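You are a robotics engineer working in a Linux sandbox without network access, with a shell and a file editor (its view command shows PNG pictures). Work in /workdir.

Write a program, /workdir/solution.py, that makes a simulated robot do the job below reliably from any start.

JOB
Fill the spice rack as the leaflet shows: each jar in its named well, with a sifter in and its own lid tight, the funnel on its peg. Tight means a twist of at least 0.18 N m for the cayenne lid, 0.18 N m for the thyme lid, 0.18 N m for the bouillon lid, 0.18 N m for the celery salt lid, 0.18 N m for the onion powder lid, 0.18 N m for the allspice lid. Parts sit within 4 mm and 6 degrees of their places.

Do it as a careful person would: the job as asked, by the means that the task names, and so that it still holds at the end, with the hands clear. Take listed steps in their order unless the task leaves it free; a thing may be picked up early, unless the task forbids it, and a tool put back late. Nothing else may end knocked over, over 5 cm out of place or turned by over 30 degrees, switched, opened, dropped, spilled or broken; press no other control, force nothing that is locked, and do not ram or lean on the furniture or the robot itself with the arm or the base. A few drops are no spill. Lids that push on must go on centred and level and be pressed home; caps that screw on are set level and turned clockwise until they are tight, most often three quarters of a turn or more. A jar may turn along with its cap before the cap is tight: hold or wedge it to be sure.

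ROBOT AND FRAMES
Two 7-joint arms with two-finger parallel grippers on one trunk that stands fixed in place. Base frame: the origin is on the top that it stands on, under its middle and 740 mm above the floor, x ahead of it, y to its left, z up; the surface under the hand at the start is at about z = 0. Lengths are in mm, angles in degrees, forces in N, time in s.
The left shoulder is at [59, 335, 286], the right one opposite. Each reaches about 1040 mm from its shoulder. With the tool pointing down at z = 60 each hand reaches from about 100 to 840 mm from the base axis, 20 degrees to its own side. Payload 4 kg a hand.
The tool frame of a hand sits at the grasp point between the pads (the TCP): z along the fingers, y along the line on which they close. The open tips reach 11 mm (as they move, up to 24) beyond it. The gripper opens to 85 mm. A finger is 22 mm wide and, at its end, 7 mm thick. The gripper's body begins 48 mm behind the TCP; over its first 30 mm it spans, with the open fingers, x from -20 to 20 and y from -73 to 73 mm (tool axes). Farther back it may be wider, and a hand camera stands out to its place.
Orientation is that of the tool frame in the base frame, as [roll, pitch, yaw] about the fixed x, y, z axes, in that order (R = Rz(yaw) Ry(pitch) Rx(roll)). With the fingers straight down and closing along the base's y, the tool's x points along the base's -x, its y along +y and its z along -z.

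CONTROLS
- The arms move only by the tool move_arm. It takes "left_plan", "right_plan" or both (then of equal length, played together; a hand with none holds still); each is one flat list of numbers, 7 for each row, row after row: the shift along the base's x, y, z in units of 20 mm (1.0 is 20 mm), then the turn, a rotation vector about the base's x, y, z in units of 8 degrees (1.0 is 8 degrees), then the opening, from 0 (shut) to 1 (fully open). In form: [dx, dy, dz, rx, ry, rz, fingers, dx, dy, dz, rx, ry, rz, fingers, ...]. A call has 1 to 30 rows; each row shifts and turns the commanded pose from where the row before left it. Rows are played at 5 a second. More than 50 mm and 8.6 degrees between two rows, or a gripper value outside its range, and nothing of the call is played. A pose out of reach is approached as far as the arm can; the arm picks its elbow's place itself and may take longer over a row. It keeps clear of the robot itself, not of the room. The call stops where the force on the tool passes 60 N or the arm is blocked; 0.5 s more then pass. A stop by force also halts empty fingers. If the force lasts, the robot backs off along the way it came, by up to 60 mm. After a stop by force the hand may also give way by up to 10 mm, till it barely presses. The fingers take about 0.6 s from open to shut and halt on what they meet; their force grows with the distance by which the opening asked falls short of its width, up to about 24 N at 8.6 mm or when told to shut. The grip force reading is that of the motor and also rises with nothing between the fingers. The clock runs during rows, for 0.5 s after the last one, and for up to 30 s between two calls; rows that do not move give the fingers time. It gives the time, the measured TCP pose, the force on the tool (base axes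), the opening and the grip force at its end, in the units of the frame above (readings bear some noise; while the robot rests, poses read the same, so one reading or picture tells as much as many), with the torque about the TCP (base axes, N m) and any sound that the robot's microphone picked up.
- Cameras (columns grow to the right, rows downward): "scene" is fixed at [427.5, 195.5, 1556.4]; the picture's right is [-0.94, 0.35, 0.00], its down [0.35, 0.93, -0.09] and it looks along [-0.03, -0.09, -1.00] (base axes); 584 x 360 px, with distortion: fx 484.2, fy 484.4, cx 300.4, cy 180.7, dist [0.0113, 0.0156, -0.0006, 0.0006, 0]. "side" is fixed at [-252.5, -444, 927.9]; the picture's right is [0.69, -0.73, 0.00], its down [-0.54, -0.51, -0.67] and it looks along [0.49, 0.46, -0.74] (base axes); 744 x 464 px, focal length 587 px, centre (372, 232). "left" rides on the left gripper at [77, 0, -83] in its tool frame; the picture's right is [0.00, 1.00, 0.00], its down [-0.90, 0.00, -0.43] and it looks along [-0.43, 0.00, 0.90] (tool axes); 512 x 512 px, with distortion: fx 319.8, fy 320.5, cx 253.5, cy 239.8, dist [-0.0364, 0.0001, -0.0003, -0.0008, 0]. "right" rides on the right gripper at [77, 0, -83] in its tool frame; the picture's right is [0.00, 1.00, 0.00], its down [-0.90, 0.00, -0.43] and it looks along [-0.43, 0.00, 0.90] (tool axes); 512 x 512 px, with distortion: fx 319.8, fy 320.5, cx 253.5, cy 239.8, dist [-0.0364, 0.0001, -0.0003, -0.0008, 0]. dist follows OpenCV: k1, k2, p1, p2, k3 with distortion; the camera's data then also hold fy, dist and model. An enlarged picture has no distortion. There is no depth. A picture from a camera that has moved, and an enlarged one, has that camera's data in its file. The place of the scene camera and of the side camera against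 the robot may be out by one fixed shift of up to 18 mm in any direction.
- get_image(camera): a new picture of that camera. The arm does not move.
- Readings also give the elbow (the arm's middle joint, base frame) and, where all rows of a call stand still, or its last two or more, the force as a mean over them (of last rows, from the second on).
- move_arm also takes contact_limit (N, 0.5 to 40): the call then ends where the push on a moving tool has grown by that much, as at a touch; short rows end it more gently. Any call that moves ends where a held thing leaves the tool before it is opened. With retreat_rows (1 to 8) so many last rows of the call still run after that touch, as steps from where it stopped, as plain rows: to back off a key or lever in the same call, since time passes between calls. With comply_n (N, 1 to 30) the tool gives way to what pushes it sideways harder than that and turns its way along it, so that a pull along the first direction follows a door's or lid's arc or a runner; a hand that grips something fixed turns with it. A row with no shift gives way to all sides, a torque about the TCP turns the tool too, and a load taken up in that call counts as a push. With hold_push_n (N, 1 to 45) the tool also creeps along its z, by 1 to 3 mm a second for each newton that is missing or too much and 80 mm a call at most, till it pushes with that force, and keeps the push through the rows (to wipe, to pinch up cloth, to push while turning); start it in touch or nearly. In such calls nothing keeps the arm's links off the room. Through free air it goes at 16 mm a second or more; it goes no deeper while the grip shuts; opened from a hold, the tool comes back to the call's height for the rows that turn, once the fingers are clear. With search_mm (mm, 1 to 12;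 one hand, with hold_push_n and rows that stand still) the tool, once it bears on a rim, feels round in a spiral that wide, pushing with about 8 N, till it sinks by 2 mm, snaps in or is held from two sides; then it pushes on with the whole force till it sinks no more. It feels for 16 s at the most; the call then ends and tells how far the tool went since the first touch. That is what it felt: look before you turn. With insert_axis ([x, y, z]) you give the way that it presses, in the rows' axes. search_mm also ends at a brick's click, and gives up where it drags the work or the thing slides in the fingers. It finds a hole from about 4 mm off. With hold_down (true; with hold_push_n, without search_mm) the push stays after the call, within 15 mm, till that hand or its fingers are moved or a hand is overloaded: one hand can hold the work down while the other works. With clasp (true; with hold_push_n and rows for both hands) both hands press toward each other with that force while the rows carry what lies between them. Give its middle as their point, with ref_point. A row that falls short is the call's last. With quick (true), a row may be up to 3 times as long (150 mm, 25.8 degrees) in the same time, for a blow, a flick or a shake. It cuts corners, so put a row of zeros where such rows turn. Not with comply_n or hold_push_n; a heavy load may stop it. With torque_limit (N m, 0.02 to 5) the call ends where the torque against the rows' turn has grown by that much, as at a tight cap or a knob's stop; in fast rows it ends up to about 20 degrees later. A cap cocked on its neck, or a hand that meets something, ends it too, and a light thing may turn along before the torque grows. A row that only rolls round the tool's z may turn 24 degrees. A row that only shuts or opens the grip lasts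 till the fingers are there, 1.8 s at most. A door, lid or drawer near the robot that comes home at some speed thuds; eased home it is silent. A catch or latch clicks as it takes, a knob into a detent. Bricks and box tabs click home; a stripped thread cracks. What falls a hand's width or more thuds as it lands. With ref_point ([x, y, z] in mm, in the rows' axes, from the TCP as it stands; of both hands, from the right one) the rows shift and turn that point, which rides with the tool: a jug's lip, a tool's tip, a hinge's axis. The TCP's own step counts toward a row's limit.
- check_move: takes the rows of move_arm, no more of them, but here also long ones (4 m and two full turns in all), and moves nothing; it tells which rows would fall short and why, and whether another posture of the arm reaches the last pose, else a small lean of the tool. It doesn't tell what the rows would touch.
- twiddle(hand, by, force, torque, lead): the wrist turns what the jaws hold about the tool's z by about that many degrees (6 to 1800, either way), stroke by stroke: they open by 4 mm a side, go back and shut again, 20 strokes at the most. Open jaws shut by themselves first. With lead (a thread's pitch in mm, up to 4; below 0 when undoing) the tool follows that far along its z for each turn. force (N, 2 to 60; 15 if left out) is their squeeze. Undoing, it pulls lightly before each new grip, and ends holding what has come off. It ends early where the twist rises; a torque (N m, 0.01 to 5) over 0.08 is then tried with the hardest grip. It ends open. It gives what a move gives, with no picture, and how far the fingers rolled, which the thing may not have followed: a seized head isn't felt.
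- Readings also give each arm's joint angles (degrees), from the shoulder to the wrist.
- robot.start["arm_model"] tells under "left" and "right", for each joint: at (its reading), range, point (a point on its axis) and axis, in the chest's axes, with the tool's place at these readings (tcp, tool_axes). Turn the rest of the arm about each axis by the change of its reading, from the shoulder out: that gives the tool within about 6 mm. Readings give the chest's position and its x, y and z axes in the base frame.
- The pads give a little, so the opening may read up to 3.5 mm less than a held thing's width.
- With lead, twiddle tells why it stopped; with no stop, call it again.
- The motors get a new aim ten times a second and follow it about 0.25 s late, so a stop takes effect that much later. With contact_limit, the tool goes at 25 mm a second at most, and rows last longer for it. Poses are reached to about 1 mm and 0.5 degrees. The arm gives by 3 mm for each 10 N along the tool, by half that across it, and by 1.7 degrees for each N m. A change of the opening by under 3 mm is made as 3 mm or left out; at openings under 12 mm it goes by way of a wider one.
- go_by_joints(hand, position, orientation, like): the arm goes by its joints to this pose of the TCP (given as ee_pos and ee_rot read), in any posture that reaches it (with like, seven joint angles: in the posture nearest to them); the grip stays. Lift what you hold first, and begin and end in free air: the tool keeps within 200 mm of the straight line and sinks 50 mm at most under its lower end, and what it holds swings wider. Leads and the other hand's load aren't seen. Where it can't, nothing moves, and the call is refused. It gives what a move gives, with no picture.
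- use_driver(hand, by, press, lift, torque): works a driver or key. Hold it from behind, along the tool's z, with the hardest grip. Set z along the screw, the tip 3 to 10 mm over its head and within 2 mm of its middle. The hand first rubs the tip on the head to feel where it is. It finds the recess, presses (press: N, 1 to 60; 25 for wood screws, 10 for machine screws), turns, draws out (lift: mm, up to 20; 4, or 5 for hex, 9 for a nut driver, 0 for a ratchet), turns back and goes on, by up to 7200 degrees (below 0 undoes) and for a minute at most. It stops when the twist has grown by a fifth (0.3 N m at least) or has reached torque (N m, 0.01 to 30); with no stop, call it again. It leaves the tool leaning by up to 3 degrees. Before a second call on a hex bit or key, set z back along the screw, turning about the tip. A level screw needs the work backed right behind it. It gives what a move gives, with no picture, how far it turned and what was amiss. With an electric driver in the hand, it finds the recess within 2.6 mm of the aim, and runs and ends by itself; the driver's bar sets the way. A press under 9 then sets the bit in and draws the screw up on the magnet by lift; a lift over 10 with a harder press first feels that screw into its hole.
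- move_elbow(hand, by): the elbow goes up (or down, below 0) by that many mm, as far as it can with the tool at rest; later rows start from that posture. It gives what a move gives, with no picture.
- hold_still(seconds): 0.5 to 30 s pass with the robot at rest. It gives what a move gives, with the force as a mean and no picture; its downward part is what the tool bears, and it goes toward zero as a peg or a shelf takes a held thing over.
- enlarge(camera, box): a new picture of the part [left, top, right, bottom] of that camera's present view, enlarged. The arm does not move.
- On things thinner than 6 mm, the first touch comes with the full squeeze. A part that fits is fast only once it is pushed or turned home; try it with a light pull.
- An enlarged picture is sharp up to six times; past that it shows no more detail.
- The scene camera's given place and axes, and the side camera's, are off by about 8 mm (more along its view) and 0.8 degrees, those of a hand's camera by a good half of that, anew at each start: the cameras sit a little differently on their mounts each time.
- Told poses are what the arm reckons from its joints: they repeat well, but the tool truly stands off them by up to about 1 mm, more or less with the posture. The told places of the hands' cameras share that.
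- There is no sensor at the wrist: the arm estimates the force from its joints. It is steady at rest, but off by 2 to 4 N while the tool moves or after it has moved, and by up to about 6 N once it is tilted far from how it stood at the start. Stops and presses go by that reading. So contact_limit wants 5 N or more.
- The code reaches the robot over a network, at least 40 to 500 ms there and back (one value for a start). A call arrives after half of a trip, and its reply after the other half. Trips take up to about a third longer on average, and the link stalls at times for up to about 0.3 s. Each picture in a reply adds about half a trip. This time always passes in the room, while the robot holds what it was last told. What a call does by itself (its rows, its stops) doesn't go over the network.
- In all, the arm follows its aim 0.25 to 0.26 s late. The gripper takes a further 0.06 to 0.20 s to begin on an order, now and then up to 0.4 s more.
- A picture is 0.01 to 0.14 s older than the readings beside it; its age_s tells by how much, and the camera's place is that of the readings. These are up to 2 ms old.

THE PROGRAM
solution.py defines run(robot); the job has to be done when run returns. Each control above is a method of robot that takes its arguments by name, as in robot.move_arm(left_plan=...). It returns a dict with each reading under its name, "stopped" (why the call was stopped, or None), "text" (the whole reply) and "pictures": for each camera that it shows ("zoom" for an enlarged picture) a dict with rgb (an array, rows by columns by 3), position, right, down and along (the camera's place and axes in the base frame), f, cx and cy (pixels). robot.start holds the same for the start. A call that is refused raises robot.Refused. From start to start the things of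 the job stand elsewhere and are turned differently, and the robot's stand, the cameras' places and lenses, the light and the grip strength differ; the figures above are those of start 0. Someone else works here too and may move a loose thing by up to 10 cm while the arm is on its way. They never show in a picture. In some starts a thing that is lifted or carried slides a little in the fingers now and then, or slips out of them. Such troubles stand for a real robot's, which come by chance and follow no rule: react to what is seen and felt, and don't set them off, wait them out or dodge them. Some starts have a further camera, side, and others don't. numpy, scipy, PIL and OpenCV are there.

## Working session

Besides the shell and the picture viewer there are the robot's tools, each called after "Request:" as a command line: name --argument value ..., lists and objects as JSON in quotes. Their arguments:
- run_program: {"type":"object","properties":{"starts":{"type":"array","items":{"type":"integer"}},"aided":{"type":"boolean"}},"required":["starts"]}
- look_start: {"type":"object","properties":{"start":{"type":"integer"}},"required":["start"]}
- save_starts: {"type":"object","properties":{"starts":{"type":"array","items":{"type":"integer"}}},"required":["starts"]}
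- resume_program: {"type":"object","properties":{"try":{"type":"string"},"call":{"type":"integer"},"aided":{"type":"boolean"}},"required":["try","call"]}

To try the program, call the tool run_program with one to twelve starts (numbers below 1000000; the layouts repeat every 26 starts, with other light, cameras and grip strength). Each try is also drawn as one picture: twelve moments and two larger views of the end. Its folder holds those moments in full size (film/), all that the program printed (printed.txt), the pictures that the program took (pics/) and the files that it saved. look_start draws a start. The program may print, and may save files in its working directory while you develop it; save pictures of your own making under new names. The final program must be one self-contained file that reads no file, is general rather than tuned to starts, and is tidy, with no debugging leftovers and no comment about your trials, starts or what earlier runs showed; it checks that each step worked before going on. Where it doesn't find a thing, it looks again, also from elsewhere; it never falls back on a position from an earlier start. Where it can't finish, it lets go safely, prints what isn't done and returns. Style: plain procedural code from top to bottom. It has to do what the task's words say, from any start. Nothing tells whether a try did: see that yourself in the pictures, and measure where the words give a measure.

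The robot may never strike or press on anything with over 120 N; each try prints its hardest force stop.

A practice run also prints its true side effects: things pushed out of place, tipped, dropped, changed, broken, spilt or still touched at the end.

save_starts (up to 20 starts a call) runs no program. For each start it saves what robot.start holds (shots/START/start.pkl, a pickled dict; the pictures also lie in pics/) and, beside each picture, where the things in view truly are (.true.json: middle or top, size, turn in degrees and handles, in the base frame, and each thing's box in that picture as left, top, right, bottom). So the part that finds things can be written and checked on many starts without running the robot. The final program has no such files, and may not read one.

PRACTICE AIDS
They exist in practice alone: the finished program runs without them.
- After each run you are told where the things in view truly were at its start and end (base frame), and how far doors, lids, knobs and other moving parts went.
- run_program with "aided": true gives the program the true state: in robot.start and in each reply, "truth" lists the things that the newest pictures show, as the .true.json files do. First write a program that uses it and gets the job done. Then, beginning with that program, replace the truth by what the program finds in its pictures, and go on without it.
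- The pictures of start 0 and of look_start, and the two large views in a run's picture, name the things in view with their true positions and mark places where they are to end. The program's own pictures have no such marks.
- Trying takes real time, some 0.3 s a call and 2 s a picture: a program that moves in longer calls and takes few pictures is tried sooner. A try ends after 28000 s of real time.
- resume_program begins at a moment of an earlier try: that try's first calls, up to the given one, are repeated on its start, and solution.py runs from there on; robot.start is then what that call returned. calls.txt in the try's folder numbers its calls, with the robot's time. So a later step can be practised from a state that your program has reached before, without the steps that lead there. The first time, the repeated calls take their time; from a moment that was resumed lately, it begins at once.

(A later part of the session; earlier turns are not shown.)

```bash
cd /workdir; cat src/4_look.py
```

```text
# ---------------------------------------------------------------------------------------------
# Looking around
# ---------------------------------------------------------------------------------------------

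def snapshot(hand):
    picture = call("get_image", camera=hand)["pictures"][hand]
    if hand not in world["wood"]:
        world["wood"][hand] = wood_colour([picture])
    return make_view(picture, world["wood"][hand], world["mount"][hand], tool(hand), reading(hand, "grip_width"))


def usable(hand, stances, room=25):
    """Those of the stances that the empty hand can take."""
    stances = [s for s in stances if in_reach(hand, s)]
    if not stances:
        return []
    gaps = clearance(stances, hand_points(FULL_OPENING), obstacles() + arm_solids(other_hand(hand)))
    return [s for s, gap in zip(stances, gaps) if gap >= room]


def viewpoint(point, height, azimuth):
    """The upright stance that brings a point to the middle of the picture's open part."""
    return np.array([*(point[:2] + spin(azimuth)[:2, 0] * (0.22 * height - 65)), height, azimuth, 0])


def park(hand, work=()):
    """Take the hand out of the way, high up on its own side and far from the places of work."""
    def distance(stance):
        return min([np.hypot(*(stance[:2] - place[:2])) for place in [world["rack"], *work]] + [420])

    places = [around_shoulder(hand, radius, around, 380) for around in (45, 70, 20, 95, -10, -35) for radius in (320, 240, 170)]
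    places = sorted(usable(hand, places, 45), key=lambda place: -distance(place))
    if any(np.linalg.norm(place[:3] - tool(hand)[0]) < 10 and distance(place) > distance(places[0]) - 30 for place in places):
        return
    any(travel(hand, place) for place in places)


def views_from(hand, choices):
    """A picture from the first usable stance of each list."""
    world["opening"][hand] = FULL_OPENING if not held(hand) else 0
    for stances in choices:
        if any(travel(hand, stance) for stance in usable(hand, stances, 35)[:2]):
            yield snapshot(hand)


def views_round(hand, point, heights):
    """Pictures of a place from all round."""
    outward, sense = bearing(point[:2] - shoulder(hand)[:2]), -1 if turn_now(hand) > 0 else 1
    return views_from(hand, [[viewpoint(point, z, outward + sense * turned) for z in (height, 200, 330, 420)]
                             for turned, height in zip((-135, -45, 45, 135), heights)])


def sweep(hand, height, turned, angles):
    """Pictures from a circle round the shoulder, drawn in where something is in the way."""
    turned *= 1 if hand == "left" else -1
    return views_from(hand, [[around_shoulder(hand, radius, around, height, turned) for radius in (400, 310, 220)]
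                             for around in angles])


def first_views():
    """Draw both hands up and back, where nothing can be in the way, and look over the table."""
    for hand in sorted(HANDS, key=lambda h: -abs(tool(h)[0][1])):
        start, goal = stance_of(hand), np.array([260, 220 if hand == "left" else -220, 460, 180, -10])
        up = raised(start, max(340 - start[2], 0))
        play(hand, [up] + swing(hand, up, goal, turn_now(hand), 0))
        square_elbow(hand)
    return {hand: [snapshot(hand)] for hand in HANDS}


def calibrate(hand, views):
    """Fit the camera's mount, and with it the rack's place, to all views that show the empty rack."""
    shape, sightings = rack_outline(), []
    for view in views:
        score, place = find_rack(view)
        if score > 0.6:
            pose, fit = fit_outline(view, shape, standing(place), (8, 8, 6, 1.5, 1.5, 3), 4)
            if fit > 0.6:
                sightings.append((view, find_edges(view, shape, pose, 1.5), pose[[0, 1, 5]]))
    sightings = [s for s in sightings if np.hypot(*(s[2] - sightings[-1][2])[:2]) < 30]
    if not sightings:
        return
    known = world["calibrated"] and np.hypot(*(world["rack"] - sightings[-1][2])[:2]) < 15

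    def misses(figures):
        mount, place, strays = figures[:6], figures[6:9], figures[9:].reshape(-1, 3)
        parts = [edge_misses(mounted(view, mount), shape, standing(place) + [*stray, 0, 0, 0], edges)[edges[2] > 0.06]
                 for (view, edges, _), stray in zip(sightings, strays)]
        return np.concatenate([np.arcsinh(part / 0.4) * 0.4 / 0.6 for part in parts]
                              + [mount / [3, 3, 4, 0.5, 0.5, 0.5], strays.ravel() / 0.4,
                                 known * wrap(place - world["rack"]) / [0.7, 0.7, 0.2]])

    figures = least_squares(misses, np.r_[np.zeros(6), sightings[-1][2], np.zeros(3 * len(sightings))]).x
    world["mount"][hand] = figures[:6]
    if not known and len(sightings) > 2:
        world["rack"], world["calibrated"] = figures[6:9], True


def get_bearings():
    """Find the rack, the leaflet and the loose things, and calibrate both cameras; tells whether the rack is there."""
    views = first_views()
    score, rack = max((find_rack(views[hand][0]) for hand in HANDS), key=lambda found: found[0])
    for hand, around in itertools.product(HANDS, (-40, 0, 40)):
        if score < 0.6:
            for view in views_from(hand, [[around_shoulder(hand, 200, around, 480)]]):
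                views[hand].append(view)
                score, rack = max((score, rack), find_rack(view), key=lambda found: found[0])
    if score < 0.6:
        return False
    score, leaflet = find_leaflet(views["left"] + views["right"], rack)
    if score < 0.25:
        away = rack[2] + (0 if (spin(rack[2]) @ [0, 1, 0])[:2] @ rack[:2] > 0 else 180)
        leaflet = np.array([*placed((0, 100, 0), (*rack[:2], away))[:2], away])
    world.update(rack=rack, leaflet=leaflet)
    for hand in sorted(HANDS, key=lambda h: np.hypot(*(rack - shoulder(h))[:2])):
        park(other_hand(hand))
        views[hand] += views_round(hand, placed((-32, 0, 0), world["rack"]), (260, 180, 260, 180))
        views[hand] += sweep(hand, 400, 90, (-85, -45, -5, 35, 75, 115))
        calibrate(hand, views[hand])
    take_note([mounted(view, world["mount"][hand]) for hand in HANDS for view in views[hand]])
    return True


# ---------------------------------------------------------------------------------------------
# Keeping track of the things
# ---------------------------------------------------------------------------------------------

def sort_for(kind, spice):
    """The sort of thing that a step needs; the sifters are all alike."""
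    return {"kind": kind, "spice": None if kind == "sifter" else spice}


def is_like(one, other, within=None):
    alike = (one["kind"], one["spice"]) == (other["kind"], other["spice"])
    return alike and (within is None or np.hypot(*(one["pose"] - other["pose"])[:2]) < within)


def without(things, thing):
    return [other for other in things if other is not thing]


def is_loose(thing):
    return not thing["hand"] and not thing["seat"]


def has_fallen(thing):
    """Whether a loose thing does anything but stand upright on the table."""
    return not thing["seat"] and (thing["pose"][4] != 0 or abs(thing["pose"][2]) > 1)


def one_is_missing(sort):
    return sum(is_like(sort, thing) for thing in world["things"]) < (len(SPICES) if sort["kind"] == "sifter" else 1)


def explained(sighting, solids):
    """Whether the line of sight through a sighting's top meets one of these solids."""
    camera = sighting["camera"]
    ray = sighting["pose"][:3] + [0, 0, SHAPES[sighting["kind"]][2] - 6] - camera
    points = camera + np.linspace(0.2, -camera[2] / ray[2], 100)[:, None] * ray
    return any(distances(points, solid).min() < 0 for solid in solids)


def evidence(sightings):
    return max(s["score"] for s in sightings) + 0.03 * min(len(sightings) - 1, 3)


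def is_doubtful(sighting):
    return sum(is_like(sighting, miss, 15) for miss in world["misses"]) > 2


def add_thing(sort, pose):
    world["things"].append({"kind": sort["kind"], "spice": sort["spice"], "pose": pose, "hand": None, "seat": None})


def take_note(views):
    """Bring the list of things that stand on the table up to date with what these views show."""
    solids = fixtures() + [thing_solid(thing) for thing in world["things"] if thing["seat"] or (is_loose(thing) and has_fallen(thing))]
    sightings = [s for view in views for s in find_things(view) if not explained(s, solids) and not is_doubtful(s)]
    unseen = []
    for thing in filter(is_loose, world["things"]):
        if any(is_like(s, thing, 8) and s["score"] > 0.7 for s in sightings):
            solids.append(thing_solid(thing))
        elif not has_fallen(thing):
            unseen.append(thing)
    sightings = [s for s in sightings if not explained(s, solids)]
    while sightings:
        group = max(([other for other in sightings if is_like(s, other, 10)] for s in sightings), key=evidence)
        if evidence(group) < 0.82:
            return
        best = max(group, key=lambda s: s["score"])
        found = dict(best, pose=np.r_[np.median([s["pose"][:2] for s in group], 0), best["pose"][2:]])
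        gone = [t for t in unseen if is_like(t, found, 35) or (not one_is_missing(found) and is_like(t, found, 150)
                and any(in_sight(view, posed(body_points(t["kind"]), t["pose"])).all() for view in views))]
        accepted = gone or one_is_missing(found)
        if gone:
            thing = min(gone, key=lambda t: np.linalg.norm((t["pose"] - found["pose"])[:2]))
            thing["pose"] = found["pose"]
            unseen = without(unseen, thing)
        elif accepted:
            add_thing(found, found["pose"])
            world["ground"].append(found["pose"][:2])
        sightings = [s for s in sightings if not is_like(s, found, 10) and s is not best
                     and not (accepted and explained(s, [thing_solid(found)]))]


def landing_places(step):
    """A grid over the work place: on the table, on the rack and on what is in it."""
    span = np.arange(-650, 650, step)
    spots = placed(grid(span, span, [0]), world["rack"])
    for solid in rack_solids(world["rack"])[:3] + [thing_solid(thing) for thing in world["things"] if thing["seat"]]:
        over = distances(spots * [1, 1, 0] + [0, 0, solid[0][2]], solid) < 0
        spots[over, 2] = np.maximum(spots[over, 2], solid[0][2] + solid[2][2])
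    return spots.reshape(len(span), len(span), 3)


def find_fallen(views, sort):
    """Add a thing that has fallen to the list, if these views agree on where and how it lies."""
    kind, spice, step = sort["kind"], sort["spice"], 4
    known = [t for t in world["things"] if not t["hand"] and (not t["seat"] or is_like(t, sort))]
    views = [hiding(view, known) for view in views]
    spots, colour = landing_places(step), SPICES[spice][0] if spice else "white"
    pixels = [project(view, spots + [0, 0, 36 if kind == "jar" else 14]) for view in views]
    votes, seen = (sum(sample(view[name] & view["open"], p) for view, p in zip(views, pixels)) for name in (colour, "open"))
    inside, outside = (cv2.filter2D(votes / np.maximum(seen, 2), -1, ring_kernel(*radii, step)) for radii in ((0, 12), (40, 50)))
    solids, matches = fixtures(), []
    for cell in peaks(inside - outside, 0.25, 5)[:12]:
        watching = [view for view in views if in_sight(view, spots[cell][None] + [0, 0, 14])[0]]
        if len(watching) > 1 and all(distances(spots[cell] + [0, 0, 14], solid) > 8 for solid in solids):
            pose, likeness = match_resting(watching, kind, spice, spots[cell])
            note("candidate", kind, spots[cell], middle_of(kind, pose), pose[4:], len(watching), likeness)
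            if likeness > (0.58 if len(watching) > 2 else 0.66) and not is_doubtful(dict(sort, pose=pose)):
                matches.append((likeness, pose))
    if matches:
        add_thing(sort, max(matches, key=lambda match: match[0])[1])


def look_for(sorts, hand, near=None, fallen=True):
    """Look from one place after another, round a place or all over, until none of these sorts is missing."""
    for hand in (hand, other_hand(hand)):
        if not any(map(one_is_missing, sorts)):
            break
        if near is None:
            park(other_hand(hand))
            views = itertools.chain(sweep(hand, 300, -90, (135, 100, 65, 30, -5, -40, -70, -100, -130)),
                                    sweep(hand, 330, 0, (-130, -100, -65, -30, 5, 40, 75, 110)))
        else:
            park(other_hand(hand), [near])
            above = [viewpoint(near, z, stance_of(hand)[3]) for z in (260, 330)]
            views = itertools.chain(views_from(hand, [above]), views_round(hand, near, (300,) * 4))
        recent = []
        for view in views:
            take_note([view])
            recent = recent[-4:] + [view]
            for sort in sorts:
                if fallen and len(recent) > 2 and one_is_missing(sort):
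                    find_fallen(recent, sort)
            if not any(map(one_is_missing, sorts)):
                break


def look_again(hand, thing):
    """Strike a thing off the list, and look for it round the place where it was last."""
    world["things"] = without(world["things"], thing)
    look_for([thing], hand, middle_of(thing["kind"], thing["pose"]))
```

```bash
cd /workdir; cat src/5_task.py
```

```text
# ---------------------------------------------------------------------------------------------
# Picking up and setting down. A grip is the held thing's foot in the tool frame and the lean at
# which the tool holds it upright.
# ---------------------------------------------------------------------------------------------

def grasp_stance(thing, azimuth, lean):
    """Where the tool takes a thing; deeper on one that has fallen, but clear of what it lies on."""
    kind, pose = thing["kind"], thing["pose"]
    height, _, width = GRIPS[kind]
    tips = np.array([*posed(np.array([0, 0, height]), pose), azimuth, lean])
    if has_fallen(thing):
        tips = backed(tips, -7)
        tips[2] = max(tips[2], lowest(kind, pose) + (1.5 if lean else 3) + 11 * abs(np.sin(np.radians(lean))))
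    return backed(tips, tip_reach(width))


def grip_on(tool_pose, pose):
    position, axes = tool_pose
    foot, top = (posed(np.array([[0, 0, 0], [0, 0, 1]]), pose) - position) @ axes
    return foot, np.degrees(np.arctan2((top - foot)[0], -(top - foot)[2]))


def held_pose(thing):
    (position, axes), stance = tool(thing["hand"]), stance_of(thing["hand"])
    return np.array([*position + axes @ thing["grip"][0], 0, wrap(thing["grip"][1] - stance[4]), stance[3]])


def holding_stance(grip, foot, azimuth, pitch=0):
    """The stance in which a thing held by this grip has its foot at that point, upright or with that pitch."""
    lean = np.clip(wrap(grip[1] - pitch), LEANS[0], LEANS[-1])
    return np.array([*foot[:3] - heading(azimuth, lean) @ grip[0], azimuth, lean])


def landing(grip):
    """The pitch nearest to upright in which the hand can lay down what it holds by this grip."""
    return next(pitch for pitch in (0, 90, -90, 180) if LEANS[0] - 12 < wrap(grip[1] - pitch) < LEANS[-1] + 12)


def holds(hand, kind):
    return reading(hand, "grip_width") > 0.7 * GRIPS[kind][2]


def ranked(hand, stances, opening, solids, rises):
    """The stances that the hand can come down to along its own axis, each with a cost, best first."""
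    stances = [s for s in stances if all(in_reach(hand, backed(s, rise)) for rise in rises)]
    if not stances:
        return []
    points, parked = hand_points(opening), shoulder(other_hand(hand))
    solids = solids + [rod(parked, parked + [0, 0, 480], 90)]
    rooms = np.min([clearance([backed(s, rise) for s in stances], points, solids) for rise in rises], 0)
    spans = [np.linalg.norm(wrist_from_shoulder(hand, backed(s, rises[-1]))) for s in stances]
    costs = [40 / min(room, 20) + abs(wrist_turn(hand, s)) / 60 + abs(s[4]) / 10 + max(span - 670, 290 - span, 0) / 10
             if room > 2 else np.inf for s, room, span in zip(stances, rooms, spans)]
    return [(costs[i], stances[i]) for i in np.argsort(costs) if costs[i] < np.inf]


def has_failed(hand, stance):
    changes = [stance - failed for other, failed in world["failed"] if other == hand]
    return any(np.linalg.norm(change[:3]) < 15 and (abs(wrap(change[3:])) < (20, 8)).all() for change in changes)


def is_hidden(thing, stance, solids):
    """Whether something would stand between the camera and a thing on the way down to it."""
    shares = np.linspace(0, 0.8, 9)[:, None]
    cameras = [backed(stance, rise)[:3] + heading(*stance[3:]) @ CAMERA for rise in (FIRST_LOOK, LAST_LOOK)]
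    rays = np.array([camera + shares * (middle_of(thing["kind"], thing["pose"]) - camera) for camera in cameras])
    return any((distances(rays, solid) < 20 * shares.T).any() for solid in solids)


def grasps(hand, thing, leans):
    """The hand's ways to take a thing, each with a cost; best are those that keep it in sight and let it be stood upright."""
    pose, solids = thing["pose"], obstacles(thing)
    step = 180 if pose[4] % 180 else 90 if thing["kind"] == "jar" else 15
    stances = [grasp_stance(thing, azimuth, lean) for lean in leans for azimuth in pose[5] + np.arange(0, 360, step)]
    options = ranked(hand, [s for s in stances if not has_failed(hand, s)], GRIPS[thing["kind"]][1], solids, (0, 25, 60, FIRST_LOOK))
    near = [solid for solid in solids if distances(pose[:3], solid) < 250]
    options = [(cost + abs(landing(grip_on(tool_at(s), pose))) / 3 + 20 * is_hidden(thing, s, near), s) for cost, s in options]
    return sorted(options, key=lambda option: option[0])


def right_way_up(view, spice, pose):
    """A lid's pose, turned over if the end that the camera sees tells so."""
    ray = camera_from(view, pose) - [0, 0, LID_HEIGHT / 2]
    if abs(ray[2]) < 0.25 * np.linalg.norm(ray):
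        return pose
    facing, away = (pose, turned_over("lid", pose))[::1 if ray[2] > 0 else -1]
    finer, _ = measure(view, "lid", spice, facing, (3, 3, 0, 0, 0, 5 * (pose[4] % 180 != 0)), 3)
    note("hollow", hollowness(view, finer))
    return away if hollowness(view, finer) > 0.5 else facing


def locate(view, thing):
    """A thing's pose from close by, or None if it isn't at its place."""
    kind, spice, pose = thing["kind"], thing["spice"], thing["pose"]
    if kind == "sifter":
        spots = np.r_[middle_of(kind, pose)[:2], lowest(kind, pose)] + grid((0, -8, 8), (0, -8, 8), [0])
        fits = [measure(view, kind, spice, resting(kind, spot, pitch, pose[5]), (8, 8, 0, 0, 0, 0), 5) for pitch in (0, 180) for spot in spots]
        flat, score = max(fits, key=lambda fit: fit[1])
        note("locate flat", flat, (flat - pose)[:2], score)
        if pose[4] % 180 == 0 or score > 0.8:
            return flat if score > 0.6 else None
    if has_fallen(thing):
        score = match_paint([view], kind, spice, [pose], 4)[1]
        found = score > 0.45
    else:
        pose, score = recognise(view, kind, spice, pose, pose[5] + np.arange(-45, 45, 3))
        found = score > (0.4 if kind == "funnel" else 0.6)
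        if kind == "jar":
            finer, fit = measure(view, kind, spice, pose, (2, 2, 0, 0, 0, 4), 2.5)
            pose, score = (finer, score) if fit > 0.6 else match_resting([view], kind, spice, pose[:3])
            found = score > (0.8 if pose[4] else 0.6)
    note("locate", kind, spice, pose, (pose - thing["pose"])[[0, 1, 5]], score)
    if found and kind == "lid":
        return right_way_up(view, spice, pose)
    return pose if found else None


def go_down(hand, thing, stance):
    """Bring the open fingers down round a thing, looking twice on the way; gives what went wrong, or None."""
    for rise in (LAST_LOOK, 0):
        view, expected = snapshot(hand), thing["pose"]
        if rise:
            take_note([view])
        pose = locate(view, thing)
        if pose is None:
            return "not there" if rise else "lost from sight"
        thing["pose"] = pose
        twist = wrap(pose[5] - expected[5], 90) if thing["kind"] == "jar" else 0
        if np.linalg.norm((pose - expected)[:5]) > 8 or abs(twist) > 16:
            return "moved"
        stance = grasp_stance(thing, stance[3] + twist, stance[4])
        if slide(hand, backed(stance, rise), 15, contact_limit=7):
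            return "blocked"
    return None


def close_on(hand, thing):
    """Shut the fingers and tell whether they have the thing; a sifter that feels too narrow is upside down."""
    kind = thing["kind"]
    set_fingers(hand, 0)
    spare = reading(hand, "grip_width") - GRIPS[kind][2]
    if not holds(hand, kind) or (spare > 4 and not has_fallen(thing)):
        set_fingers(hand, GRIPS[kind][1])
        return False
    if kind == "sifter" and spare < -4 and not has_fallen(thing):
        thing["pose"] = turned_over(kind, thing["pose"])
    offset, lean = grip_on(tool(hand), thing["pose"])
    thing.update(hand=hand, grip=(offset * [1, 0, 1], lean))
    return True


def pick_up(hand, thing, stance):
    """Take a loose thing; tells whether the hand has it."""
    world["opening"][hand], world["hand"] = GRIPS[thing["kind"]][1], hand
    park(other_hand(hand), [stance])
    if not travel(hand, backed(stance, FIRST_LOOK)):
        world["failed"].append((hand, stance))
        return False
    trouble = go_down(hand, thing, stance)
    if not trouble and close_on(hand, thing):
        slide(hand, raised(stance_of(hand), 20), 10)
        return still_holds(hand, thing)
    note("grasp failed", trouble, thing["kind"], stance_of(hand) - stance, reading(hand, "grip_width"))
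    slide(hand, backed(stance, FIRST_LOOK))
    if trouble != "moved":
        world["failed"].append((hand, stance))
        if trouble == "not there" or has_fallen(thing):
            world["misses"].append(thing)
        if trouble != "blocked" or has_fallen(thing):
            look_again(hand, thing)
    return False


def still_holds(hand, thing):
    """Whether the thing is still in the hand; if it has slipped out, look for it."""
    if holds(hand, thing["kind"]):
        return True
    note("slipped", thing["kind"], stance_of(hand), reading(hand, "grip_width"))
    thing["pose"], thing["hand"] = held_pose(thing), None
    look_again(hand, thing)
    return False


def let_go(hand, thing, rise):
    thing["pose"], thing["hand"] = held_pose(thing), None
    set_fingers(hand, GRIPS[thing["kind"]][2] + 12)
    slide(hand, backed(stance_of(hand), rise), 25)


def free_spots():
    """Bare places on the table among the things that stood there, each with the room round it."""
    ground = np.array(world["ground"])
    hull = cv2.convexHull(np.float32([*ground, world["rack"][:2]]))
    spots = grid(*(np.arange(low, high, 30) for low, high in zip(ground.min(0), ground.max(0))), [0])
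    spots = np.array([s for s in spots if cv2.pointPolygonTest(hull, tuple(s[:2]), True) > 15
                      and np.hypot(*(ground - s[:2]).T).min() < 110] + [[*place, 0] for place in ground])
    rooms = np.min([distances(spots + [0, 0, z], solid) for solid in obstacles() for z in (10, 90)], 0)
    return [(spot, room) for spot, room in zip(spots, rooms) if room > 35]


def set_down(hand, thing, takers):
    """Lay the held thing on a bare spot, as upright as may be and where one of the takers gets it well."""
    def rough_cost(spot, room):
        reaches = {h: np.hypot(*(spot - shoulder(h))[:2]) for h in HANDS}
        return (np.linalg.norm(spot - tool(hand)[0]) / 60 - min(room, 90) / 5 + max(reaches[hand] - 620, 0) / 5
                + 50 * (not any(280 < reaches[taker] < 650 for taker in takers)))

    kind, pitch = thing["kind"], landing(thing["grip"])
    solids, options = obstacles(), []
    for spot, room in sorted(free_spots(), key=lambda free: rough_cost(*free))[:24]:
        stances = [holding_stance(thing["grip"], resting(kind, spot, pitch, azimuth), azimuth, pitch) for azimuth in range(0, 360, 30)]
        for cost, stance in ranked(hand, stances, GRIPS[kind][1], solids, (0, 25, 60, FIRST_LOOK))[:2]:
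            there = dict(thing, pose=resting(kind, spot, pitch, stance[3]))
            next_cost = min([c for taker in takers for c, _ in grasps(taker, there, LEANS[::2] if pitch else [0])[:1]] + [70])
            options.append((rough_cost(spot, room) + cost + next_cost, stance))
    for _, stance in sorted(options, key=lambda option: option[0]):
        park(other_hand(hand), [stance])
        if travel(hand, raised(stance, 20)) or not holds(hand, kind):
            break
    if still_holds(hand, thing):
        slide(hand, raised(stance_of(hand), -lowest(kind, held_pose(thing)) - 10), 3, contact_limit=6)
        let_go(hand, thing, FIRST_LOOK)
        thing["pose"] = resting(kind, middle_of(kind, thing["pose"]) * [1, 1, 0], pitch, thing["pose"][5])
        if pitch % 180:
            look_again(hand, thing)


# ---------------------------------------------------------------------------------------------
# Fitting the parts into the rack
# ---------------------------------------------------------------------------------------------

def seat_pose(kind, spice):
    """Where a part's foot rests in the rack; for a lid, where it meets the thread."""
    foot = PEG if kind == "funnel" else np.add(SPICES[spice][2], (0, 0, FITS[kind][0] - WELL_DEPTH))
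    return np.array([*placed(foot, world["rack"]), 0, 0, world["rack"][2]])


def placings(hand, kind, spice):
    """Azimuths at which the hand can fit a part, each with a cost, best first."""
    part = {"kind": kind, "seat": (kind, spice), "pose": seat_pose(kind, spice)}
    turns = {"lid": (90 + STROKE / 2, 270 + STROKE / 2), "funnel": (0, 90, 180, 270)}.get(kind, (90, 270))
    stances = [grasp_stance(part, part["pose"][5] + turned, 0) for turned in turns]
    if kind == "lid":
        stances = [s for s in stances if wrist_turn(hand, s) - STROKE > -160]
    return [(cost, stance[3]) for cost, stance in ranked(hand, stances, GRIPS[kind][2] + 10, fixtures(), (0, sum(FITS[kind][1:3])))]


def move_rack(place):
    """Take the rack, and all that is in it, to be at this place."""
    for thing in world["things"]:
        if thing["seat"]:
            inside = (thing["pose"][:3] - [*world["rack"][:2], 0]) @ spin(world["rack"][2])
            thing["pose"] = np.array([*placed(inside, place), 0, 0, place[2]])
    world["rack"] = place


def rack_pose(view, place, doubt):
    filled = [thing for thing in world["things"] if thing["seat"]]
    empty = [spice for spice in SPICES if not any(thing["seat"] == ("jar", spice) for thing in filled)]
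    shape = np.vstack([rack_outline(empty), peg_outline()])
    return fit_outline(hiding(view, filled), shape, standing(place), (doubt, doubt, 1, 0, 0, doubt / 3), doubt)


def find_rack_again(hand):
    for view in views_round(hand, world["rack"], (300,) * 4):
        score, place = find_rack(view)
        if score > 0.4:
            move_rack(place)
            pose, fit = rack_pose(view, place, 5)
            if fit > 0.45:
                move_rack(pose[[0, 1, 5]])
                return


def take_aim(hand, thing, spice):
    """Measure the held part and its seat in one picture; gives the seat's pose, or None if it isn't seen."""
    view, kind = snapshot(hand), thing["kind"]
    pose, fit = measure(view, kind, thing["spice"], held_pose(thing), (4, 4, 1, 0, 3, 0), 3)
    note("held", kind, grip_on(tool(hand), pose)[0] - thing["grip"][0], grip_on(tool(hand), pose)[1] - thing["grip"][1], fit)
    if fit > 0.5:
        thing["grip"] = grip_on(tool(hand), pose)
    thing["pose"], seat = held_pose(thing), seat_pose(kind, spice)
    view = hiding(view, [thing])
    if kind in ("jar", "funnel"):
        pose, fit = rack_pose(view, world["rack"], 3)
        if fit > 0.45:
            move_rack(pose[[0, 1, 5]])
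        found = seat_pose(kind, spice) + [0, 0, pose[2], 0, 0, 0]
    else:
        start = seat_pose(BELOW[kind], spice)
        nearer = [t for t in world["things"] if t["seat"] and np.hypot(*(t["pose"][:2] - view["place"][:2]))
                  < np.hypot(*(start[:2] - view["place"][:2])) - 10]
        pose, fit = measure(hiding(view, nearer), BELOW[kind], spice, start, (3, 3, 1, 0, 0, 1), 3)
        found = seat + [*(pose - start)[:3], 0, 0, 0]
    note("seat", kind, spice, found - seat, fit)
    return found if fit > 0.45 else None


def press(hand, force):
    call("move_arm", **{hand + "_plan": [0.0] * 7 * 6}, hold_push_n=force)


def insert(hand, thing, seat, azimuth, nudges):
    """Ease the part down into its seat, a little to one side and another if it lands on the rim."""
    _, entry, _, force = FITS[thing["kind"]]
    gap = entry + 4
    for nudge in nudges:
        stance = holding_stance(thing["grip"], seat[:3] + nudge, azimuth)
        slide(hand, raised(stance, gap + 4), 20)
        play(hand, [raised(stance, z) for z in np.arange(gap + 1, -6, -3)], contact_limit=8)
        touch = held_pose(thing)[2] - seat[2]
        if touch < entry - 2.5 and holds(hand, thing["kind"]):
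            press(hand, force)
        gap = held_pose(thing)[2] - seat[2]
        note("insert", thing["kind"], nudge[:2], "touch", touch, "gap", gap, stance_of(hand) - stance, reading(hand, "ft_force"))
        if not holds(hand, thing["kind"]):
            return False
        if gap < 2.7:
            return True
    return False


def tighten(hand, lid):
    """Screw the seated lid home, and off again if it jams early; tells whether it is tight."""
    stance, rolled = stance_of(hand), 0
    lid["pose"][:2] -= tool(hand)[1][:2, 1] * lid["grip"][0][1]
    set_fingers(hand, GRIPS["lid"][2] + 9)
    slide(hand, grasp_stance(lid, stance[3], 0))
    for _ in range(4):
        reply = call("twiddle", hand=hand, by=720, force=20, torque=TORQUE, lead=THREAD_LEAD)
        note("twiddle", reply.get("fingers rolled"), reply["stopped"], stance_of(hand) - stance)
        rolled += abs(reply.get("fingers rolled", 0))
        if "rose to the torque" in (reply["stopped"] or ""):
            if rolled > LEAST_TURN:
                return True
            call("twiddle", hand=hand, by=-rolled - 90, force=20, lead=-THREAD_LEAD)
            rolled = 0
    return False


def sits(hand, thing):
    """Whether a fitted part is seen in its place, from close by or else from elsewhere."""
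    seat = thing["pose"]
    for view in itertools.chain([snapshot(hand)], views_round(hand, seat, (seat[2] + 130,) * 4)):
        pose, fit = measure(view, thing["kind"], thing["spice"], seat, (2, 2, 3, 0, 0, 1), 3)
        note("check", thing["kind"], thing["seat"][1], pose - seat, fit)
        if fit > 0.5 and np.hypot(*(pose - seat)[:2]) < 3.5 and abs(pose - seat)[2] < 5:
            return True
    return False


def put_in(hand, thing, spice):
    """Fit the held part into the rack and check it; tells whether it is in."""
    kind = thing["kind"]
    _, entry, hover, _ = FITS[kind]
    for nudges in NUDGES:
        for _, azimuth in placings(hand, kind, spice):
            arrived = travel(hand, raised(holding_stance(thing["grip"], seat_pose(kind, spice), azimuth), entry + hover))
            if not still_holds(hand, thing):
                return False
            if arrived:
                break
        else:
            return False
        seat = take_aim(hand, thing, spice)
        if seat is None:
            find_rack_again(hand)
            continue
        azimuth += wrap(seat[5] + 90 - azimuth, 90) * (kind == "jar")
        if insert(hand, thing, seat, azimuth, nudges):
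            break
        slide(hand, raised(stance_of(hand), hover), 20)
    else:
        return False
    thing.update(seat=(kind, spice), pose=held_pose(thing))
    fast = kind != "lid" or tighten(hand, thing)
    let_go(hand, thing, 60)
    thing["pose"] = seat - [0, 0, THREAD_DEPTH * (kind == "lid"), 0, 0, 0]
    return fast and sits(hand, thing)


# ---------------------------------------------------------------------------------------------
# The job
# ---------------------------------------------------------------------------------------------

def best_grasp(things, takers):
    """What has fallen comes first; else best is an upright hand that can also fit the part."""
    fallen = [thing for thing in things if has_fallen(thing)]
    standing_up = [thing for thing in things if not has_fallen(thing)]
    for choice, hands, leans in ((fallen, HANDS, LEANS), (standing_up, takers, [0]), (standing_up, HANDS, [0]), (standing_up, HANDS, LEANS)):
        options = [(cost + takers.get(hand, 0) + 2 * (hand != world["hand"]), hand, thing, stance)
                   for thing in choice for hand in hands for cost, stance in grasps(hand, thing, leans)[:1]]
        if options:
            return min(options, key=lambda option: option[0])[1:]
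    return None


def fit_part(kind, spice):
    """Find a part, take it and fit it, by way of the table if it has to be righted or handed over; tells whether that worked."""
    sort = sort_for(kind, spice)
    for _ in range(14):
        if not any(is_like(thing, sort) for thing in filter(is_loose, world["things"])):
            look_for([sort], world["hand"])
        things = [thing for thing in filter(is_loose, world["things"]) if is_like(thing, sort)]
        takers = {hand: cost for hand in HANDS for cost, _ in placings(hand, kind, spice)[:1]}
        choice = best_grasp(things, takers) if takers else None
        if choice is None:
            return False
        hand, thing, stance = choice
        note("take", kind, spice, hand, stance, thing["pose"])
        if not pick_up(hand, thing, stance):
            continue
        if hand in takers and stance[4] == 0 and not has_fallen(thing) and put_in(hand, thing, spice):
            return True
        if thing["seat"]:
            return False
        if thing["hand"]:
            set_down(hand, thing, takers)
    return False


def clear_the_way():
    """Move to open ground whatever the jars would shut in once they stand in the rack."""
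    loose = list(world["things"])
    world["things"] += [{"kind": "jar", "pose": seat_pose("jar", spice), "hand": None} for spice in SPICES]
    shut_in = [thing for thing in loose if not any(grasps(hand, thing, [lean]) for lean in LEANS for hand in HANDS)]
    world["things"] = loose
    for thing in shut_in:
        for _ in range(4):
            choice = best_grasp([thing], {}) if any(thing is other for other in world["things"]) else None
            if choice and pick_up(*choice):
                set_down(choice[0], thing, HANDS)
                break


def run(robot):
    world.update(robot=robot, readings=dict(robot.start), opening=dict.fromkeys(HANDS, FULL_OPENING), hand=HANDS[0],
                 wood={}, mount={hand: np.zeros(6) for hand in HANDS}, calibrated=False,
                 rack=None, leaflet=None, things=[], misses=[], failed=[], ground=[])
    if not get_bearings():
        print("Nothing is done: the rack was not found.")
        return
    steps = ([("jar", spice) for spice in SPICES] + [("sifter", spice) for spice in SPICES]
             + [("lid", spice) for spice in LID_ORDER] + [("funnel", None)])
    look_for([sort_for(*step) for step in steps], world["hand"], fallen=False)
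    clear_the_way()
    undone = []
    for kind, spice in steps:
        ready = kind not in BELOW or any(thing["seat"] == (BELOW[kind], spice) for thing in world["things"])
        if not (ready and fit_part(kind, spice)):
            undone.append((kind, spice))
    for hand in (world["hand"], other_hand(world["hand"])):
        park(hand)
    if undone:
        print("Not done:", ", ".join(f"{spice} {kind}" if spice else kind for kind, spice in undone))
    else:
        print("The rack is filled.")
```

```bash
cd /workdir; cat dev/mockdrop.py
```

```text
# mockdrop.py first count [v]: random fallen things, perfect sight; or "mockdrop.py whole n n n" for whole jobs
from lib import *
from mock import Mock
import time,copy,collections
S=module();np.set_printoptions(precision=0,suppress=True,linewidth=200)
W=S.world;verbose='v' in sys.argv; LAY=pickle.load(open('/workdir/dev/layouts.pkl','rb')); N=collections.Counter()
def note(*a):
    if verbose: print('  ',W['readings']['t'],*a)
    if a[0]=='take': N['take']+=1
S.note=note
def bearings(n):
    L=copy.deepcopy(LAY[n]);S.first_views();W.update(rack=L['rack'],leaflet=L['leaflet'],things=[dict(t,hand=None,seat=None,known_at=t['pose'][:3]) for t in L['things']])
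    W['ground']=[t['pose'][:2] for t in W['things']]; return True
S.snapshot=lambda h:None; S.take_note=lambda *v:None; S.locate=lambda v,t:t['pose']; S.look_for=lambda *a,**k:None
S.look_again=lambda h,t:None; S.sits=lambda h,t:True; S.holds=lambda h,k:True
S.take_aim=lambda h,t,sp:S.seat_pose(t['kind'],sp)
def insert(h,t,seat,az,n): S.slide(h,S.holding_stance(t['grip'],seat,az));return True
S.insert=insert
def tighten(h,l):
    s=S.stance_of(h);S.set_fingers(h,60);S.slide(h,s-[0,0,5,60,0]);return True
S.tighten=tighten
_t=S.travel
def travel(h,g):
    ok=_t(h,g)
    if not ok: N['no travel']+=1; note('NO TRAVEL',h,np.array(g),'from',S.stance_of(h),S.held(h) and S.held(h)['kind'])
    return ok
S.travel=travel
_s=S.set_down
def set_down(h,t,*tk):
    p=t['pose'].copy();_s(h,t,*tk);N['relay']+=1;note('relay',h,t['kind'],t['spice'],p,'->',t['pose'],t['hand'])
S.set_down=set_down
_r=S.reading; CL=[None]
def reading(h,n):
    if n=='grip_width' and CL[0]: return np.array(CL[0])
    if n=='grip_width' and S.held(h): return np.array(S.GRIPS[S.held(h)['kind']][2])
    return _r(h,n)
_c=S.close_on
def close_on(h,t,*a):
    CL[0]=S.GRIPS[t['kind']][2]; r=_c(h,t,*a); CL[0]=None; return r
S.close_on=close_on; S.reading=reading
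STEPS=[("jar",s) for s in S.SPICES]+[("sifter",s) for s in S.SPICES]+[("lid",s) for s in S.LID_ORDER]+[("funnel",None)]
def setup(n):
    m=Mock(n); S.get_bearings=lambda:bearings(n) and False
    import io,contextlib
    with contextlib.redirect_stdout(io.StringIO()): S.run(m)
    return m
def seat_steps(k):
    for kind,sp in STEPS[:k]:
        t=next(t for t in W['things'] if S.is_loose(t) and S.is_like(t,S.sort_for(kind,sp))); t.update(seat=(kind,sp),pose=S.seat_pose(kind,sp)-[0,0,5*(kind=='lid'),0,0,0])
def case(seed):
    rng=np.random.default_rng(seed); n=int(rng.integers(26)); k=int(rng.integers(19)); m=setup(n); seat_steps(k); kind,sp=STEPS[k]
    t=next(t for t in W['things'] if S.is_loose(t) and S.is_like(t,S.sort_for(kind,sp))); others=S.without(W['things'],t)
    if kind=='sifter':
        for o in others:
            if o['kind']=='sifter' and S.is_loose(o): o['spice']='other'
    solids=S.fixtures()+[S.thing_solid(o) for o in others]; seat=S.seat_pose(kind,sp)
    for _ in range(3000):
        p=t['pose'][:2]+(seat-t['pose'])[:2]*min(rng.uniform(0,1.3),1)+rng.normal(0,rng.choice([40,70,130]),2)
        z=max([0]+[s[0][2]+s[2][2] for s in S.rack_solids(W['rack'])[:3] if S.distances(np.array([*p,s[0][2]]),s)<0])
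        pitch=rng.choice({'jar':[0,90,90,90],'sifter':[0,180,S.LYING['sifter']],'lid':[0,180,90],'funnel':[0,113,113]}[kind])
        pose=S.resting(kind,np.array([*p,z]),pitch,rng.uniform(0,360)); pts=S.posed(S.body_points(kind),pose)+[0,0,.5]
        inner=np.vstack([pts,(pts+pts.mean(0))/2])
        if p[0]>-60 and min(S.distances(inner,s).min() for s in solids)>0: break
    t['pose']=pose; N.clear(); t0=time.time(); r0=m.r['t']
    ok=S.fit_part(kind,sp); rel=(np.array([*p,0])-[*W['rack'][:2],0])@S.spin(W['rack'][2])
    if not ok or verbose or N['take']>4: print(seed,'OK' if ok else 'FAIL','layout',n,kind,sp,'at',p,'z',z,'pitch',pitch,'yaw',round(pose[5]),'rack frame',rel[:2],dict(N),'t',round(m.r['t']-r0),'cpu',round(time.time()-t0),flush=True)
    return ok,N['take']
if __name__=='__main__':
    if sys.argv[1]=='whole':
        for n in [int(a) for a in sys.argv[2:] if a!='v']:
            t=time.time();m=Mock(n);N.clear();S.get_bearings=lambda:bearings(n);print('== layout',n,end=' ');S.run(m);print('      t',m.r['t'],dict(N),'cpu',round(time.time()-t),flush=True)
    else:
        a,c=int(sys.argv[1]),int(sys.argv[2]); r=np.array([case(s) for s in range(a,a+c)]); print('ok',r[:,0].sum(),'of',c,'mean takes',r[:,1].mean().round(2))
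```

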